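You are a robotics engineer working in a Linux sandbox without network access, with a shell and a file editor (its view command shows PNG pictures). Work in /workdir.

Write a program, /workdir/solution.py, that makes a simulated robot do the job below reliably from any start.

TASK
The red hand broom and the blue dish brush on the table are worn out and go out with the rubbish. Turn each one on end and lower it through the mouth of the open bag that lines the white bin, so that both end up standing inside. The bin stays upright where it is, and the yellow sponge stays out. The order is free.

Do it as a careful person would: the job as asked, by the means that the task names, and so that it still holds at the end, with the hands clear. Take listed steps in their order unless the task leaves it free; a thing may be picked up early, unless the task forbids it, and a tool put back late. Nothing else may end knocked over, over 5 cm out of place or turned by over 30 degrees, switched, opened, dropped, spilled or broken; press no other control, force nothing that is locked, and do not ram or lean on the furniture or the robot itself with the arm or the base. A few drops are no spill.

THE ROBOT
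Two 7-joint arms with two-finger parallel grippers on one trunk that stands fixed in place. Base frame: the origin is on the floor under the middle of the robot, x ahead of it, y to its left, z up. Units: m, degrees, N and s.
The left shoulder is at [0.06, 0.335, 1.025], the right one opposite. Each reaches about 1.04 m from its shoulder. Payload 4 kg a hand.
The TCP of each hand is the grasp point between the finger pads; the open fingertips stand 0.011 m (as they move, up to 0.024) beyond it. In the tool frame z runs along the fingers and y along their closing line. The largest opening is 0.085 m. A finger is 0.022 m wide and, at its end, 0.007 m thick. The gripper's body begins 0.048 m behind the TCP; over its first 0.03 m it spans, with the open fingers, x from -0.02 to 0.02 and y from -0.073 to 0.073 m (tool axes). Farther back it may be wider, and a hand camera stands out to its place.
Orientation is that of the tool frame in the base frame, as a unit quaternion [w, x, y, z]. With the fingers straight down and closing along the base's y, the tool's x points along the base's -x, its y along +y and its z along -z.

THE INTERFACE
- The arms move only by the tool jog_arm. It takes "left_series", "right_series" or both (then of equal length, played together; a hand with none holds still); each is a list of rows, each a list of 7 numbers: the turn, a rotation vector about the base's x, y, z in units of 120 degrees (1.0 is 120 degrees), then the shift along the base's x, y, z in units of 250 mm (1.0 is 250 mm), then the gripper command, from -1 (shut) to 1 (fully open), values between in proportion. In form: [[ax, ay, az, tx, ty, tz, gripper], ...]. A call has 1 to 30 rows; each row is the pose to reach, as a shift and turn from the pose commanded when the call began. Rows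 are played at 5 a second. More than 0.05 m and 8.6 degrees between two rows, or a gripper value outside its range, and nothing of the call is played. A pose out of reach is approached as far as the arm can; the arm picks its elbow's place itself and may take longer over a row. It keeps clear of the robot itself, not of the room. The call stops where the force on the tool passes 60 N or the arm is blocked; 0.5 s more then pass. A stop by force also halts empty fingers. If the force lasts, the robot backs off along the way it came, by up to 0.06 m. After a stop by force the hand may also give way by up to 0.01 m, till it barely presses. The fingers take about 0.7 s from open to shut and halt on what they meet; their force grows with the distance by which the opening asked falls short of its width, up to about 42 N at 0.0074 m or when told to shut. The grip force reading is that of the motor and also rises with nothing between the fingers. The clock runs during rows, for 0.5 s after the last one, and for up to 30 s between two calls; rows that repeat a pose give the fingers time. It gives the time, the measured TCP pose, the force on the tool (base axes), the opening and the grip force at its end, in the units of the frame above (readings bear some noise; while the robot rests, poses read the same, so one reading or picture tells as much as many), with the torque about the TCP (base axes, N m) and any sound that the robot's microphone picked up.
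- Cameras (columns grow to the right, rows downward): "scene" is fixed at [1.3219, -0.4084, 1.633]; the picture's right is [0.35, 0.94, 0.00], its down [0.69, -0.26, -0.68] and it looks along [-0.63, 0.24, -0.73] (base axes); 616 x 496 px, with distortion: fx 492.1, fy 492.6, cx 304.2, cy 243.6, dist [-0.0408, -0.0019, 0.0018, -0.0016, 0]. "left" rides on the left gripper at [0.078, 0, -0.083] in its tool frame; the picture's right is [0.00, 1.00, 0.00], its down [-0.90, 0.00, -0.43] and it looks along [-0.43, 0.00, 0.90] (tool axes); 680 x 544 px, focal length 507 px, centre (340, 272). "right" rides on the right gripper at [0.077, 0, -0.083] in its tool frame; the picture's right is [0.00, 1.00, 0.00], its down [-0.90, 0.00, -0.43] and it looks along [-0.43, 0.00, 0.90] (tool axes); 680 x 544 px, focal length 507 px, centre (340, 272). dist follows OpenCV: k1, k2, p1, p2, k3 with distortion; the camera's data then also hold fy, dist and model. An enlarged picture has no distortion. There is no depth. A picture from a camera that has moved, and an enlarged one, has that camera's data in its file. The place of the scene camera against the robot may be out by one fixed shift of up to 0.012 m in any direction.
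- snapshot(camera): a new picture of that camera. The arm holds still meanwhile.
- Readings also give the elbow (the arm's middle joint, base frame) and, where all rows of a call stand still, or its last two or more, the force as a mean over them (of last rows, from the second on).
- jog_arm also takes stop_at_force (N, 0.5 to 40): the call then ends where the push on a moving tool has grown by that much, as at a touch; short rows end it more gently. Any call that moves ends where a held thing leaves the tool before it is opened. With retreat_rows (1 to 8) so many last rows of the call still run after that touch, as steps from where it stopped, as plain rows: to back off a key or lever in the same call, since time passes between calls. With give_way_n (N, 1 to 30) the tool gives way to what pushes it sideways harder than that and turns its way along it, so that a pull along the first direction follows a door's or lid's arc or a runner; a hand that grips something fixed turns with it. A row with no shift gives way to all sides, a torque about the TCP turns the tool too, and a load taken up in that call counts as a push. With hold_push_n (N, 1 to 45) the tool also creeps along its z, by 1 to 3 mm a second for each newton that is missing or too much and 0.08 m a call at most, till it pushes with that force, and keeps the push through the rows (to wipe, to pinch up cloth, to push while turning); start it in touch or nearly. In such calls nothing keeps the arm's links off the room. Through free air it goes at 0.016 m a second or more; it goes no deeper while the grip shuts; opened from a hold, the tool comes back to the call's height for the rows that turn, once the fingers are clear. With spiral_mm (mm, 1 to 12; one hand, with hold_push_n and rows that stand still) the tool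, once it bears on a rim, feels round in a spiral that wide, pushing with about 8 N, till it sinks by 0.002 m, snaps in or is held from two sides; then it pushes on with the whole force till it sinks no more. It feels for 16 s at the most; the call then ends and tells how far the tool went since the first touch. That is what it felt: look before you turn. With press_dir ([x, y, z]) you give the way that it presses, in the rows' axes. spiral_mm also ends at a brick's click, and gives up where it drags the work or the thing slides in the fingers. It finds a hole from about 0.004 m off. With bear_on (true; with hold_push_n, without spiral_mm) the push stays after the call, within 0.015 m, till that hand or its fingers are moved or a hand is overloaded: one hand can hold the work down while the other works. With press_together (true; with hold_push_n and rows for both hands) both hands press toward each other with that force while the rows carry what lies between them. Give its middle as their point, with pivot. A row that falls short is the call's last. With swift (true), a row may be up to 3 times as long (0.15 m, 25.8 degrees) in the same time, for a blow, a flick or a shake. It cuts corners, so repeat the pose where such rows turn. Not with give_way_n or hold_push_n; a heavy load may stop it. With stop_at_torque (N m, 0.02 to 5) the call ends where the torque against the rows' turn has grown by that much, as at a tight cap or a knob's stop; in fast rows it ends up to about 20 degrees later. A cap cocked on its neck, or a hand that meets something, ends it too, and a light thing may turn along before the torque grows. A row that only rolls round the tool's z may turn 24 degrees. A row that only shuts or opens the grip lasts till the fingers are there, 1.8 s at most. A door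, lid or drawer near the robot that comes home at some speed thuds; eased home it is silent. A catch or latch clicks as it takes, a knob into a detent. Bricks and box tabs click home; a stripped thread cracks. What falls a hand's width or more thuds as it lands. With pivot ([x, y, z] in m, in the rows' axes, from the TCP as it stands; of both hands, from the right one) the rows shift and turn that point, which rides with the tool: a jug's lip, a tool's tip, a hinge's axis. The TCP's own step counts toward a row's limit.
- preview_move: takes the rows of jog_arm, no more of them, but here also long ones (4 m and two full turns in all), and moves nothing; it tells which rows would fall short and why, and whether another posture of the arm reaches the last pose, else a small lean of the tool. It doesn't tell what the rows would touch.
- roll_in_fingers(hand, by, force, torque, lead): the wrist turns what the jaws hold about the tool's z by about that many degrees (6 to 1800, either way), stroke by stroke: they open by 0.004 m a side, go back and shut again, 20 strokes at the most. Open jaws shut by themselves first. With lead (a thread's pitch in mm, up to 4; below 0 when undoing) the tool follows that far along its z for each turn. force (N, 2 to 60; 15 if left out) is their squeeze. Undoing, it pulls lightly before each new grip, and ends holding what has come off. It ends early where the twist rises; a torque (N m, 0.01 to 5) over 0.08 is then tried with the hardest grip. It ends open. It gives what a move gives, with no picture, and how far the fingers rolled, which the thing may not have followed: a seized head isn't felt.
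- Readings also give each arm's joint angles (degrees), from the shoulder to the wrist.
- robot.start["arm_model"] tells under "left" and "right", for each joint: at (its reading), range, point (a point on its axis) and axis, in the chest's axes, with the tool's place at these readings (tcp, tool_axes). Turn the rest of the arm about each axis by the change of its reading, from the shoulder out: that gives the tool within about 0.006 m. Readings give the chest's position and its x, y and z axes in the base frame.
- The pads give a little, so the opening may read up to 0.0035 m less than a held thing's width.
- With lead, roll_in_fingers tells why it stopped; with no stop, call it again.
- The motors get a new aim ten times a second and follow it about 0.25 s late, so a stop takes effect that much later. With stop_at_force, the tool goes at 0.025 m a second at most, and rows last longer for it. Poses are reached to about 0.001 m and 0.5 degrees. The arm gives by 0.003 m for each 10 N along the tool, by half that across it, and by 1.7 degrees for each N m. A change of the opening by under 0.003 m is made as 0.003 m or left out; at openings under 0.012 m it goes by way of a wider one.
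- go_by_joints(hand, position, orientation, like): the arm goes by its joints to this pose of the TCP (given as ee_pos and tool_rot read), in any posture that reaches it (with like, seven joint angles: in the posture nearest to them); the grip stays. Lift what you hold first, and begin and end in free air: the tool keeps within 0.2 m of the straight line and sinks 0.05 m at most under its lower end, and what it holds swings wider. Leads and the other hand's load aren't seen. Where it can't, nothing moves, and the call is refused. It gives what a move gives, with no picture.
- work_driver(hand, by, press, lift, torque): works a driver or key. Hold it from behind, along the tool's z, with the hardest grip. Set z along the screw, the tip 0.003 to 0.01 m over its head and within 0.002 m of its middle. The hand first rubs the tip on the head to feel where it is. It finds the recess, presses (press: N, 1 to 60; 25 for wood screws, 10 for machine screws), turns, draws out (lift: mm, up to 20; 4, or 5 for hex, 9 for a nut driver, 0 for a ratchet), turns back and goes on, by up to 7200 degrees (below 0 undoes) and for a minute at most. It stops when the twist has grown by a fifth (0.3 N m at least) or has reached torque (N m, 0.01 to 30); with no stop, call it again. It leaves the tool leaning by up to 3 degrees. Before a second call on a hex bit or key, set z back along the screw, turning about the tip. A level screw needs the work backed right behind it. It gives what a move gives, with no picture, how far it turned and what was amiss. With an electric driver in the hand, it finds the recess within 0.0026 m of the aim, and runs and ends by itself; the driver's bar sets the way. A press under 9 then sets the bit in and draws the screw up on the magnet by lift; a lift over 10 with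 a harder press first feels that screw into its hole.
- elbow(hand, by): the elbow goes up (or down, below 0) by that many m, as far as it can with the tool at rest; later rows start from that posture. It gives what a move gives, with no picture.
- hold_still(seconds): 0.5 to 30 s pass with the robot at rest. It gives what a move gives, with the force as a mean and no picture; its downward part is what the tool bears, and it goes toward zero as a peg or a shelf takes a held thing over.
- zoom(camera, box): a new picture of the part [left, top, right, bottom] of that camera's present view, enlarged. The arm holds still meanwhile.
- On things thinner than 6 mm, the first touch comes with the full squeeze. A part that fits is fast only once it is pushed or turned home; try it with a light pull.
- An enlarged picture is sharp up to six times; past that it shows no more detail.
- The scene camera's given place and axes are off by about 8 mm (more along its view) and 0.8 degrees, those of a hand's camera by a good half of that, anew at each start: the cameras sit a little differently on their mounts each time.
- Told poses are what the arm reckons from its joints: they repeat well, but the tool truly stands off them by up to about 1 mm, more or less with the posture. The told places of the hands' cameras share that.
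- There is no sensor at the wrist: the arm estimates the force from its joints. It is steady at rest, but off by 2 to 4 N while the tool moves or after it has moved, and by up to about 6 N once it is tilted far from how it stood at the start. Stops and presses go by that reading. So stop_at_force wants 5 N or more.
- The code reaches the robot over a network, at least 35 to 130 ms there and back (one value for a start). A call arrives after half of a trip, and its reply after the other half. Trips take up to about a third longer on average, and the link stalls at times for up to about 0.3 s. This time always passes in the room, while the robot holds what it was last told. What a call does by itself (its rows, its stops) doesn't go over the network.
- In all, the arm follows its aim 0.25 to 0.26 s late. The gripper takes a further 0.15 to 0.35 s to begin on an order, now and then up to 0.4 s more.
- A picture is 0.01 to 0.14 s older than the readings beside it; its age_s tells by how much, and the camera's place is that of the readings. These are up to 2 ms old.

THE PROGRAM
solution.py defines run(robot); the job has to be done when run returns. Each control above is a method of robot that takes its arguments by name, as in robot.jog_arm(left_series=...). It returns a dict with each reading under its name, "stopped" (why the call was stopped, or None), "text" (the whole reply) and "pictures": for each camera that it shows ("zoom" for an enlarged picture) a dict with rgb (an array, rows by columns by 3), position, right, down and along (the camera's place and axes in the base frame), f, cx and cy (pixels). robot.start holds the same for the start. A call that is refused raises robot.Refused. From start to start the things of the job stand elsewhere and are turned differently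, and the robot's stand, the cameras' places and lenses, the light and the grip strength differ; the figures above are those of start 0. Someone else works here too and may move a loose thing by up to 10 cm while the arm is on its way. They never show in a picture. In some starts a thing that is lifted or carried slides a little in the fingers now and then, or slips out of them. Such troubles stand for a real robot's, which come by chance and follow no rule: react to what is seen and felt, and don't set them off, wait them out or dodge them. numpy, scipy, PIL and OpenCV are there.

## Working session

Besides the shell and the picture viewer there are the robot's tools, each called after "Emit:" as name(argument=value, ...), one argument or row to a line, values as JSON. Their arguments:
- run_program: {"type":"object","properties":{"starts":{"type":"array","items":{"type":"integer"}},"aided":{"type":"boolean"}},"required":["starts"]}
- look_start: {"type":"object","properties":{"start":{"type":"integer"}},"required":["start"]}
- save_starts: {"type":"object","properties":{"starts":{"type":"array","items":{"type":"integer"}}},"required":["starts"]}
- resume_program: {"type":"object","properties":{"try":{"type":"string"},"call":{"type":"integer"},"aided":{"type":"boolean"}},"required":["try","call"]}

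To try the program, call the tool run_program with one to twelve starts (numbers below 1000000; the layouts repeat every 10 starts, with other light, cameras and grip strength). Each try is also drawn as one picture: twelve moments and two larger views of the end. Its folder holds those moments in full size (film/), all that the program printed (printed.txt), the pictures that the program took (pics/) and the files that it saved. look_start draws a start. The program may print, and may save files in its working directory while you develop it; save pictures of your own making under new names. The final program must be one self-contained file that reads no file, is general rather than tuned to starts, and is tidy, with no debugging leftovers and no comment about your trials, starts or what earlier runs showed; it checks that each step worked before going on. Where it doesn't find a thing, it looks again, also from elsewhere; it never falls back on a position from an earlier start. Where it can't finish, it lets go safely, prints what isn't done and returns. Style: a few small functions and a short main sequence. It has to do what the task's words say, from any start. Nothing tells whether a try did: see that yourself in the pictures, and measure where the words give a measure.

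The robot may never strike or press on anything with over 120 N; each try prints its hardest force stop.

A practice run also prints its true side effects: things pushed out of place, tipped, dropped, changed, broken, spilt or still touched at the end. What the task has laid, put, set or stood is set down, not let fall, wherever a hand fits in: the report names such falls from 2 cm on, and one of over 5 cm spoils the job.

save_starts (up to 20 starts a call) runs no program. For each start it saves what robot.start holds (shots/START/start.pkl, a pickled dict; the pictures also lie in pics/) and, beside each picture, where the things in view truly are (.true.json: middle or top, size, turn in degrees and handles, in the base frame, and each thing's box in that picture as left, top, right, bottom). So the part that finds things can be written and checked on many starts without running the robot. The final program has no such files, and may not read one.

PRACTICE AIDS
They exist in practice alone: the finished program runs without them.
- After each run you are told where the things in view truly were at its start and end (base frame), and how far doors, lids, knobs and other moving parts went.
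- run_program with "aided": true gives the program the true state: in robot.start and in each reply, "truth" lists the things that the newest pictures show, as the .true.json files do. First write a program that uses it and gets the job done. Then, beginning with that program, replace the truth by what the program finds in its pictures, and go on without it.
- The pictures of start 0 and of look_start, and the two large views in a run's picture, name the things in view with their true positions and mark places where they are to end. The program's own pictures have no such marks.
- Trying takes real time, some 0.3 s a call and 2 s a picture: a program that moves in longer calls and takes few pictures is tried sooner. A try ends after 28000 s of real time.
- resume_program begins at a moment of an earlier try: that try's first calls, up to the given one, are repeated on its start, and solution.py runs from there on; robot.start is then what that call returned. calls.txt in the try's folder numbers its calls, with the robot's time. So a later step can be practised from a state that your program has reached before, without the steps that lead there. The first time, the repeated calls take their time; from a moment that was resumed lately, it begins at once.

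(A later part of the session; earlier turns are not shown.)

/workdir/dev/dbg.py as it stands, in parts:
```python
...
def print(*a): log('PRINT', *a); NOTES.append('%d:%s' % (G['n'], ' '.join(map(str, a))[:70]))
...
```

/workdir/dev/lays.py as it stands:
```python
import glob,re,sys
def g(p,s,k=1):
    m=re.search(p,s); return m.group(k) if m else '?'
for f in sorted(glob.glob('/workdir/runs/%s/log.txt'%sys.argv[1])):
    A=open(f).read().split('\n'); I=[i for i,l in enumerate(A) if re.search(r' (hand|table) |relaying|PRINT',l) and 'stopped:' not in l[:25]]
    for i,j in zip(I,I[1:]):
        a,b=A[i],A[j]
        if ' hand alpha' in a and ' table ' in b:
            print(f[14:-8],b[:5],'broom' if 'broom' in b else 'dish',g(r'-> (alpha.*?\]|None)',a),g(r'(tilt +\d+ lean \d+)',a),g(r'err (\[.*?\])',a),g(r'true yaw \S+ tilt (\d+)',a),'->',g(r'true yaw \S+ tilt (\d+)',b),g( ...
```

```bash
cd /workdir/dev; python3 lays.py '059*' | cut -c1-190; grep -v "\] bin" ../runs/059_start67/log.txt | sed -n '/^\[18[0-9]/,$p' | cut -c1-250 | grep -v "table hand broom" | head -60
```

```text
059_start2 [ 61  dish alpha -90 tcp [17. -0. 13.] tilt   1 lean 90 [ 1  1 -3] 3 -> 4 [ 0.687 -0.212  0.77 ] [-1  2  0] ['  [([0.6979, -0.1975, 0.7805], [2.0, 0.4, 0.6])]']
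059_start2 [109  broom alpha -57 tcp [-94.   0.   7.] ? [-1  1  1] 95 -> 0 [0.668 0.431 0.789] [-2  0  0] ['e  [([0.883, 0.0908, 0.9722], [0.2, -1.2, 1.3])]']
059_start5 [ 43  dish alpha -92 tcp [15. -0. 11.] tilt   2 lean 88 [2 1 1] 1 -> 0 [ 0.718 -0.371  0.771] [0 1 1] [' [([0.7315, -0.3592, 0.782], [0.8, -0.3, -1.2])]']
059_start5 [ 92  broom alpha -57 tcp [-97.  -0.   8.] ? [0 3 1] 96 -> 0 [0.759 0.545 0.789] [ 2 -1  0] [' [([0.8093, -0.0562, 0.9749], [1.0, 0.7, -2.8])]']
059_start5 [121  broom alpha -120 tcp [-43.   0.  26.] tilt  15 lean 75 [ 0  1 13] 23 -> 0 [0.658 0.516 0.789] [-4 11  0] [' [([0.6384, 0.5471, 0.8128], [-0.7, 1.2, -3.2])]']
059_start6 [ 63  broom alpha -57 tcp [-95.   0.   6.] ? [-2  1  4] 94 -> 0 [0.668 0.599 0.789] [-1  3  0] ['e  [([0.799, 0.0757, 0.9768], [0.2, 0.9, -0.2])]']
059_start6 [ 92  broom alpha -103 tcp [-45.  -0.  24.] tilt   2 lean 88 [0 0 1] 0 -> 0 [0.69  0.511 0.789] [-1  1  0] ['c [([0.6685, 0.548, 0.8143], [-2.1, -1.3, 0.7])]']
059_start67 [ 43  dish alpha -89 tcp [19. -1. 13.] tilt   2 lean 88 [-4  1  1] 4 -> 4 [ 0.751 -0.287  0.771] [0 2 1] [' [([0.7627, -0.2975, 0.7828], [1.5, -0.9, 1.2])]']
059_start67 [ 95  dish alpha -90 tcp [19. -2. 18.] tilt   2 lean 89 [-4  4  0] 6 -> 0 [ 0.693 -0.328  0.771] [0 1 1] [' [([0.6975, -0.3428, 0.7871], [1.2, -1.4, 0.6])]']
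059_start67 [165  dish alpha -89 tcp [19.  0.  8.] tilt   1 lean 89 [-3  4  4] 4 -> 4 [ 0.692 -0.41   0.771] [1 1 1] ['  [([0.6978, -0.4234, 0.7816], [0.8, 0.2, 1.5])]']
059_start67 [226  dish alpha -132 tcp [63. 15. 11.] tilt 102 lean 89 [0 1 2] 96 -> 96 [0.665 0.072 0.767] [6 2 0] ['  [([0.6467, 0.0079, 0.7822], [2.4, -1.2, 1.1])]']
059_start67 [308  broom alpha -52 tcp [-96.  13.  -9.] tilt  83 lean 15 [ 2 -1  1] 84 -> 0 [0.896 0.309 0.789] [10 -1  0] ['c [([0.8485, -0.0474, 0.9794], [1.5, 0.7, 0.1])]']
059_start67 [338  broom alpha 135 tcp [-44.  -3.  23.] tilt  60 lean 53 [-12 -40  40] 3 -> 0 [0.686 0.318 0.789] [-4  1  0] [' [([0.6457, 0.3079, 0.8146], [0.4, -0.4, -1.9])]']
[181 275.0] 34 hand alpha -57 tcp [-97.  -0.   6.] -> alpha -57 tcp [-96.  -0.   7.] w [(0.0248, 35.5)] [ 0.692 -0.408  0.83 ] yaw  -60 tilt   1 lean 89 cost 9 cov 1.00 marg 10.1 | err [0 3 1] true yaw -61 tilt 4
[181 275.0] insertion right drop 0.001 cost 0.031 gaps 0.012 0.020 cont 0.945 q [ 16  72  -9  12 -23  63  49] corner [ 0.11  -0.075] foot [0.83  0.019] z 0.972 tilt 77
[182 285.5] stopped: jog_arm stopped in row 16 (right hand): the held thing left the tool; the commanded pose is now th [([0.762, -0.2617, 1.1608], [1.6, 0.0, 0.1])]
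[182 285.5] PRINT the right arm stopped: stopped in row 16 (right hand): the held thing left the tool; the commanded pose is now the measured one
[189 294.4] 35 table dish brush [ 0.917 -0.289  0.767] yaw -115 tilt 100 lean 86 cost 9 cov 1.00 marg 3.0 | err [ 2 -3  0] true yaw -115 tilt 96
[196 309.2] 37 table dish brush [ 0.917 -0.29   0.767] yaw -115 tilt 100 lean 86 cost 20 cov 1.00 marg 7.0 | err [ 2 -4  0] true yaw -115 tilt 96
[196 309.2] insertion left drop 0.004 cost 0.036 gaps 0.011 0.021 cont 0.945 q [ 17  72  16  12 -49  66  50] corner [-0.11  -0.075] foot [ 0.853 -0.018] z 0.974 tilt 92
[196 309.2] insertion right drop 0.001 cost 0.022 gaps 0.013 0.021 cont 0.945 q [ 15  72  -9  12 -24  64  49] corner [0.11  0.075] foot [0.818 0.048] z 0.971 tilt 91
[196 309.2] relaying 164 None
[196 309.2] relaying 111 ('right', array([ 0.879, -0.341,  0.783]), array([0.647, 0.008, 0.783]))
[201 334.9] PRINT !! MOVED sponge [0.975, -0.3, 0.766] [0.977, -0.301, 0.766] 89.0 0
[204 334.9] 39 table dish brush [ 0.916 -0.285  0.767] yaw -116 tilt 100 lean 86 cost 15 cov 1.00 marg 9.2 | err [1 1 0] true yaw -115 tilt 96
[210 341.7] 40 hand alpha -135 tcp [63. 14. 11.] -> alpha -132 tcp [64. 14. 11.] w [(0.0116, 35.4)] [ 0.915 -0.283  0.77 ] yaw -114 tilt 103 lean 89 cost 7 cov 0.81 marg 5.8 | err [0 2 3] true yaw -112 tilt 96
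[214 344.4] 41 hand alpha -135 tcp [63. 14. 11.] -> alpha -130 tcp [64. 13. 11.] w [(0.0116, 35.8)] [ 0.915 -0.282  0.831] yaw -114 tilt 102 lean 89 cost 8 cov 0.81 marg 5.2 | err [0 3 5] true yaw -112 tilt 96
[219 356.1] 42 hand alpha -130 tcp [64. 13. 11.] -> alpha -132 tcp [63. 15. 11.] w [(0.0116, 35.7)] [0.649 0.025 0.875] yaw  -88 tilt 102 lean 89 cost 10 cov 1.00 marg 9.9 | err [0 1 2] true yaw -86 tilt 96
[221 360.4] stopped: jog_arm stopped in row 1 (right hand): the force on the tool changed by as much as was asked; the  [([0.6467, 0.0079, 0.7822], [2.4, -1.2, 1.1])]
[226 363.9] 43 table dish brush [0.665 0.072 0.767] yaw  -87 tilt 101 lean 86 cost 19 cov 1.00 marg 8.2 | err [6 2 0] true yaw -86 tilt 96
[226 363.9] insertion left drop 0.003 cost 0.036 gaps 0.011 0.022 cont 0.945 q [ 19  72  37  12 -69  69  51] corner [-0.11  -0.075] foot [ 0.852 -0.019] z 0.973 tilt 93
[226 363.9] insertion right drop 0.001 cost 0.022 gaps 0.013 0.023 cont 0.945 q [ 15  72 -10  12 -23  64  49] corner [0.11  0.075] foot [0.819 0.047] z 0.971 tilt 92
[235 384.1] 44 table dish brush [0.663 0.069 0.767] yaw  -86 tilt 100 lean 86 cost 19 cov 1.00 marg 9.8 | err [ 4 -1  0] true yaw -86 tilt 96
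[241 390.7] 45 hand alpha -57 tcp [-96.  14. -12.] -> alpha -57 tcp [-98.  13. -12.] w [(0.016, 35.8)] [0.671 0.067 0.769] yaw  -82 tilt 100 lean 86 cost 12 cov 1.00 marg 4.2 | err [-1 -2  1] true yaw -79 tilt 95
[242 392.6] stopped: jog_arm stopped in row 3 (left hand): the held thing left the tool; the commanded pose is now the  [([0.6649, 0.1665, 0.8354], [0.3, 0.4, 0.6])]
[242 392.6] PRINT the dish brush is not in the hand
[250 404.9] 46 table dish brush [0.676 0.066 0.767] yaw  -80 tilt 100 lean 86 cost 12 cov 1.00 marg 2.6 | err [ 8 -4  0] true yaw -80 tilt 100
[257 419.0] 48 table dish brush [0.676 0.065 0.767] yaw  -81 tilt 100 lean 86 cost 17 cov 1.00 marg 2.0 | err [ 8 -5  0] true yaw -80 tilt 100
[257 419.0] insertion left drop 0.003 cost 0.035 gaps 0.011 0.022 cont 0.945 q [ 18  72  23  12 -55  67  50] corner [-0.11  -0.075] foot [ 0.852 -0.019] z 0.973 tilt 93
[257 419.0] insertion right drop 0.001 cost 0.022 gaps 0.013 0.022 cont 0.945 q [ 14  73 -20  12 -13  63  48] corner [0.11  0.075] foot [0.819 0.048] z 0.971 tilt 92
[266 444.7] 50 table dish brush [0.673 0.067 0.767] yaw  -79 tilt 100 lean 86 cost 18 cov 0.91 marg 7.6 | err [ 5 -3  0] true yaw -80 tilt 100
[272 451.4] 51 hand alpha -57 tcp [-96.  14. -12.] -> alpha -61 tcp [-98.  14. -12.] w [(0.016, 35.3)] [0.679 0.066 0.774] yaw  -76 tilt 100 lean 82 cost 12 cov 0.94 marg 2.3 | err [-2 -5  6] true yaw -73 tilt 95
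[276 453.2] 52 hand alpha -57 tcp [-96.  14. -12.] -> alpha -61 tcp [-98.  15. -12.] w [(0.016, 35.6)] [0.679 0.065 0.832] yaw  -76 tilt  99 lean 82 cost 12 cov 0.98 marg 3.4 | err [-2 -6  5] true yaw -72 tilt 95
[276 453.2] insertion left drop 0.005 cost 0.043 gaps 0.011 0.025 cont 0.945 q [ 15  72 -17  12 -17  63  52] corner [-0.11  -0.075] foot [ 0.849 -0.015] z 0.976 tilt 93
[283 472.4] 53 hand alpha -61 tcp [-98.  15. -12.] -> alpha -52 tcp [-96.  13.  -9.] w [(0.016, 35.5)] [ 0.804 -0.024  1.278] yaw  -30 tilt  83 lean 15 cost 24 cov 1.00 marg 7.0 | err [ 2 -1  1] true yaw -35 tilt 84
[283 472.4] insertion left drop 0.003 cost 0.030 gaps 0.012 0.017 cont 0.945 q [ 15  72 -15  12 -15  65  54] corner [ 0.11  -0.075] foot [ 0.86  -0.016] z 0.974 tilt 89
[288 495.2] stopped: jog_arm stopped in row 3 (left hand): the force on the tool changed by as much as was asked; the c [([0.8485, -0.0474, 0.9794], [1.5, 0.7, 0.1])]
[290 495.2] release at [ 0.849 -0.047  0.979] F [1.5, 0.7, 0.1] {'dish': ([0.854, -0.031, 0.874], 116.0, 91, [[0.857, -0.05, 0.936]])}
[293 497.2] released {'dish': ([0.836, 0.002, 0.794], 122.0, 139, [[0.865, -0.054, 0.809]])}
[303 515.8] 54 inbin dish brush [0.836 0.01  0.801] yaw  116 tilt 162 lean 74 cost 37 cov 0.72 marg 4.8 | err [0 8 7] true yaw 122 tilt 139
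[308 522.4] insertion left drop 0.001 cost 0.043 gaps 0.010 0.013 cont 0.016 q [ 14  70  -1  12 -38  70  53] corner [-0.11   0.075] foot [ 0.808 -0.049] z 1.005 tilt 83
[308 522.4] insertion right drop 0.004 cost 0.083 gaps 0.011 0.015 cont -0.001 q [ 10  69 -31  12  -4  72  44] corner [0.11  0.075] foot [0.787 0.002] z 1.008 tilt 79
[308 522.4] relaying 522 ('left', array([0.897, 0.354, 0.815]), array([0.645, 0.308, 0.815]))
[320 542.1] 57 hand alpha 90 tcp [-45.  -2.  26.] -> alpha 89 tcp [-45.  -2.  25.] w [(0.0308, 35.9)] [0.888 0.309 0.789] yaw  -93 tilt   1 lean 89 cost 9 cov 0.82 marg 2.4 | err [ 0 -1  0] true yaw -93 tilt 1
[324 544.4] 58 hand alpha 90 tcp [-45.  -2.  26.] -> alpha 88 tcp [-44.  -2.  25.] w [(0.0304, 35.4)] [0.888 0.31  0.848] yaw  -91 tilt   2 lean 88 cost 9 cov 0.80 marg 2.2 | err [ 0  1 -1] true yaw -91 tilt 2
[331 559.7] 59 hand alpha 88 tcp [-44.  -2.  25.] -> alpha 135 tcp [-44.  -3.  23.] w [(0.0296, 36.2)] [0.677 0.237 0.943] yaw  -27 tilt  60 lean 53 cost 4 cov 0.48 marg 0.0 | err [-12 -40  40] true yaw 3 tilt 3 !!ERR
[333 564.1] stopped: jog_arm stopped in row 2 (left hand): the force on the tool changed by as much as was asked; the c [([0.6457, 0.3079, 0.8146], [0.4, -0.4, -1.9])]
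[338 567.8] insertion left drop 0.001 cost 0.043 gaps 0.010 0.013 cont 0.016 q [ 14  70  -1  12 -38  70  53] corner [-0.11   0.075] foot [ 0.808 -0.048] z 1.005 tilt 83
[338 567.8] insertion right drop 0.004 cost 0.084 gaps 0.011 0.016 cont -0.002 q [ 10  70 -30  12  -5  72  44] corner [0.11  0.075] foot [0.788 0.003] z 1.008 tilt 79
[349 584.4] 62 hand alpha -54 tcp [-106.   -0.   20.] -> alpha -50 tcp [-107.   -0.   21.] w [(0.0216, 35.5)] [0.686 0.317 0.781] yaw    3 tilt   4 lean 86 cost 4 cov 1.00 marg 7.5 | err [-4  0 -8] true yaw 2 tilt 0
[353 586.4] 63 hand alpha -54 tcp [-106.   -0.   20.] -> alpha -38 tcp [-105.    8.   27.] w [(0.0216, 35.5)] [0.684 0.29  0.848] yaw    2 tilt  91 lean 74 cost 5 cov 0.65 marg 0.8 | err [ -5 -29  -1] true yaw 3 tilt 1 !!ERR
[353 586.4] insertion left drop 0.001 cost 0.041 gaps 0.012 0.010 cont 0.015 q [ 26  62  10  22   3  60 -28] corner [ 0.11  -0.075] foot [0.866 0.035] z 1.005 tilt 86
[361 607.9] 64 hand alpha -38 tcp [-105.    8.   27.] -> alpha -52 tcp [-108.    0.   22.] w [(0.0216, 35.9)] [0.766 0.015 1.29 ] yaw  -80 tilt  93 lean 12 cost 12 cov 1.00 marg 5.6 | err [2 0 6] true yaw -82 tilt 93
[361 607.9] insertion left drop 0.006 cost 0.087 gaps 0.012 0.007 cont 0.008 q [ 13  57 -14  34  -2  51  31] corner [ 0.11  -0.075] foot [0.845 0.064] z 1.013 tilt 78
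[366 618.8] 65 hand alpha -52 tcp [-108.    0.   22.] -> alpha -51 tcp [-107.    0.   21.] w [(0.0216, 35.5)] [0.788 0.004 1.294] yaw  -23 tilt  99 lean 10 cost 11 cov 1.00 marg 7.1 | err [ 0 -2  8] true yaw -16 tilt 98
[366 618.8] insertion left drop 0.006 cost 0.087 gaps 0.012 0.007 cont 0.008 q [ 13  58 -14  34  -2  51  32] corner [ 0.11  -0.075] foot [0.845 0.064] z 1.011 tilt 78
[371 641.8] stopped: jog_arm stopped in row 3 (left hand): the force on the tool changed by as much as was asked; the c [([0.8562, 0.0214, 1.009], [0.8, -0.2, 1.5])]
[373 641.8] release at [0.856 0.021 1.009] F [0.8, -0.2, 1.5] {'hand': ([0.862, 0.035, 0.895], 108.0, 78, [[0.851, 0.031, 0.982]]), 'dish': ([0.836, 0.002, 0.794], 122.0, 139, [[0.865, -0.054, 0.809]])}
[376 643.6] released {'hand': ([0.86, 0.043, 0.894], 111.0, 81, [[0.847, 0.043, 0.982]]), 'dish': ([0.836, 0.002, 0.794], 122.0, 139, [[0.865, -0.054, 0.809]])}
[386 661.5] 66 inbin dish brush [0.837 0.009 0.802] yaw  115 tilt 162 lean 73 cost 3 cov 0.75 marg 3.7 | err [1 7 8] true yaw 122 tilt 139
[386 661.5] 67 inbin hand broom [0.869 0.043 0.9  ] yaw  105 tilt  86 lean  4 cost 6 cov 0.95 marg 1.4 | err [  3 -12   6] true yaw 137 tilt 82
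[388 668.9] PRINT Not done: the dish brush lies in the bin and does not stand.
[388 668.9] END {'hand brush': ([0.866, 0.055, 0.894], 82, [[0.857, 0.063, 0.981]]), 'dish brush': ([0.836, 0.002, 0.794], 139, [[0.865, -0.054, 0.809]])} cpu 192
```

```bash
cd /workdir/dev; export OMP_NUM_THREADS=1 OPENBLAS_NUM_THREADS=1; python3 relset.py > /tmp/rel.txt; wc -l /tmp/rel.txt; python3 - <<'E'
import re,numpy as np
for l in open('/tmp/rel.txt'):
    m=re.match(r'(\S+) foot \[(.*?)\] top \[(.*?)\] bristles +(\S+) fwd +(\S+) side +(\S+) -> c \[(.*?)\] h \[(.*?)\] z (\S+)',l)
    f,t,h=[np.array(m.group(k).split(),float) for k in (2,3,8)]; z=float(m.group(9)); d=np.linalg.norm(np.sign(h)*(110,75)-f)
    if abs(float(m.group(6)))>7 or z<.86: print(l.strip(),'dist %.0f'%d)
E
cat sim2.py | head -80
```

```text
45 /tmp/rel.txt
023_2 foot [-44.   3.] top [-58. -20.] bristles -141 fwd   7 side   2 -> c [  0. -31.] h [ 57. -52.] z 0.810 e 1 dist 173
028_1 foot [ -1. -53.] top [ 43. -27.] bristles -145 fwd -13 side   1 -> c [ 5. -2.] h [59. 29.] z 0.796 e 1 dist 169
028_2 foot [-28. -45.] top [-82. -22.] bristles  -17 fwd -15 side   2 -> c [-7. -9.] h [-59.  27.] z 0.802 e 1 dist 145
029_0 foot [ 50. -12.] top [ 69. -34.] bristles  -31 fwd   7 side  -3 -> c [  2. -50.] h [-55. -65.] z 0.820 e 1 dist 172
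029_13 foot [ 5. 17.] top [-47.  46.] bristles   -2 fwd -14 side   7 -> c [-61.  43.] h [-90.  60.] z 0.858 e 1 dist 129
037_1 foot [-36. -17.] top [ 17. -38.] bristles  -42 fwd  14 side   5 -> c [  2. -33.] h [ 60. -52.] z 0.824 e 1 dist 157
037_17 foot [-18.  -8.] top [ 27. -33.] bristles  -35 fwd  13 side   1 -> c [ 0. -4.] h [ 56. -36.] z 0.801 e 1 dist 144
037_7 foot [-60. -24.] top [-11. -45.] bristles  -44 fwd  13 side   5 -> c [ -0. -39.] h [ 57. -55.] z 0.827 e 1 dist 177
037_8 foot [ 44. -26.] top [73. 30.] bristles  -72 fwd -12 side  11 -> c [77. 31.] h [97. 55.] z 0.861 e 1 dist 121
039_1 foot [-23.   7.] top [-19. -44.] bristles  -57 fwd  12 side  -6 -> c [-69. -19.] h [-88. -53.] z 0.854 e 1 dist 120
039_7 foot [-22.   6.] top [-17. -49.] bristles  -51 fwd  12 side  -8 -> c [-77. -37.] h [-98. -57.] z 0.861 e 1 dist 120
056_68 foot [43. -4.] top [85. -9.] bristles   99 fwd  -3 side -11 -> c [80. -6.] h [93. -7.] z 0.870 e 0 dist 98
059_67 foot [  6. -15.] top [-51. -46.] bristles  114 fwd  -1 side  17 -> c [  8. -13.] h [-47. -44.] z 0.794 e 1 dist 131
from sim import *
def world2(name,B=None,extra='',mu=.6,solref='0.012 0.55'):
    m,d=world(name,B,mu=mu,solref=solref,extra=extra,binmu=.25); return m,d
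def slip(md,P,hand,R,v=np.zeros(3),T=2.):
    """P tool pose, hand pose. Either falls at once or swings about the closing line first."""
    m,d=md; mujoco.mj_resetData(m,d); b=m.nbody-1; mass=m.body_mass[b]
    d.qpos[:3]=P[:3,3]; d.qpos[3:]=np.roll(Rotation.from_matrix(P[:3,:3]).as_quat(),1); d.qvel[:3]=v
    tau=R.uniform(.05,.3) if R.random()<.35 else 0
    pts=[hand[:3,3]+s*.03*hand[:3,1] for s in(1,-1)]; loc=[P[:3,:3].T@(p-P[:3,3]) for p in pts]; prev=None
    for k in range(int(tau/.002)):
        mujoco.mj_forward(m,d); Rm=d.xmat[b].reshape(3,3); F=np.zeros(6); cur=[d.xpos[b]+Rm@l for l in loc]
        for i,(p,c) in enumerate(zip(pts,cur)):
            vel=(c-prev[i])/.002 if prev else v; f=mass*(3000*(p+v*k*.002-c)-12*(vel-v)); F[:3]+=f; F[3:]+=np.cross(c-d.xipos[b],f)
        prev=cur; d.xfrc_applied[b]=F; mujoco.mj_step(m,d)
    d.xfrc_applied[:]=0; mujoco.mj_forward(m,d)
    g=-UP+hand[2,1]*hand[:3,1]; g/=np.linalg.norm(g); j=mass*(R.uniform(0,.25)*g+.04*R.standard_normal(3))/.002
    d.xfrc_applied[b]=np.r_[j,np.cross(hand[:3,3]-d.xipos[b],j)]; mujoco.mj_step(m,d); d.xfrc_applied[:]=0
    mujoco.mj_step(m,d,int(T/.002)); return pose(d.qpos[:3].copy(),Rotation.from_quat(np.roll(d.qpos[3:],-1)).as_matrix())
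def held_of(tool):
    tool.pose=tool.rest(0); return np.linalg.inv(end_grasps(tool)[0])@tool.pose
if __name__=='__main__':
  R=np.random.default_rng(0)
  for tool,name in zip(new_tools(),('dish','broom')):
    md=world2(name); H=held_of(tool)
    for down in (0,25,45,65,80,90):
      s=''
      for h in (.03,.1,.2,.36):
        D=[]
        for _ in range(70):
            P=pose(turn=euler('YX',down,R.uniform(-25,25))); P=raised(P,TABLE_Z+h-lowest(placed(P,tool.balls))); D.append(slip(md,P,P@np.linalg.inv(H),R)[:2,3]*100)
        D=np.array(D); s+=' | back %3.0f+-%2.0f (%2.0f) side %2.0f (%2.0f)'%(-D[:,0].mean(),D[:,0].std(),np.percentile(-D[:,0],95),D[:,1].std(),np.percentile(abs(D[:,1]),95))
      print(name[:4],'%2d'%down,s)
```

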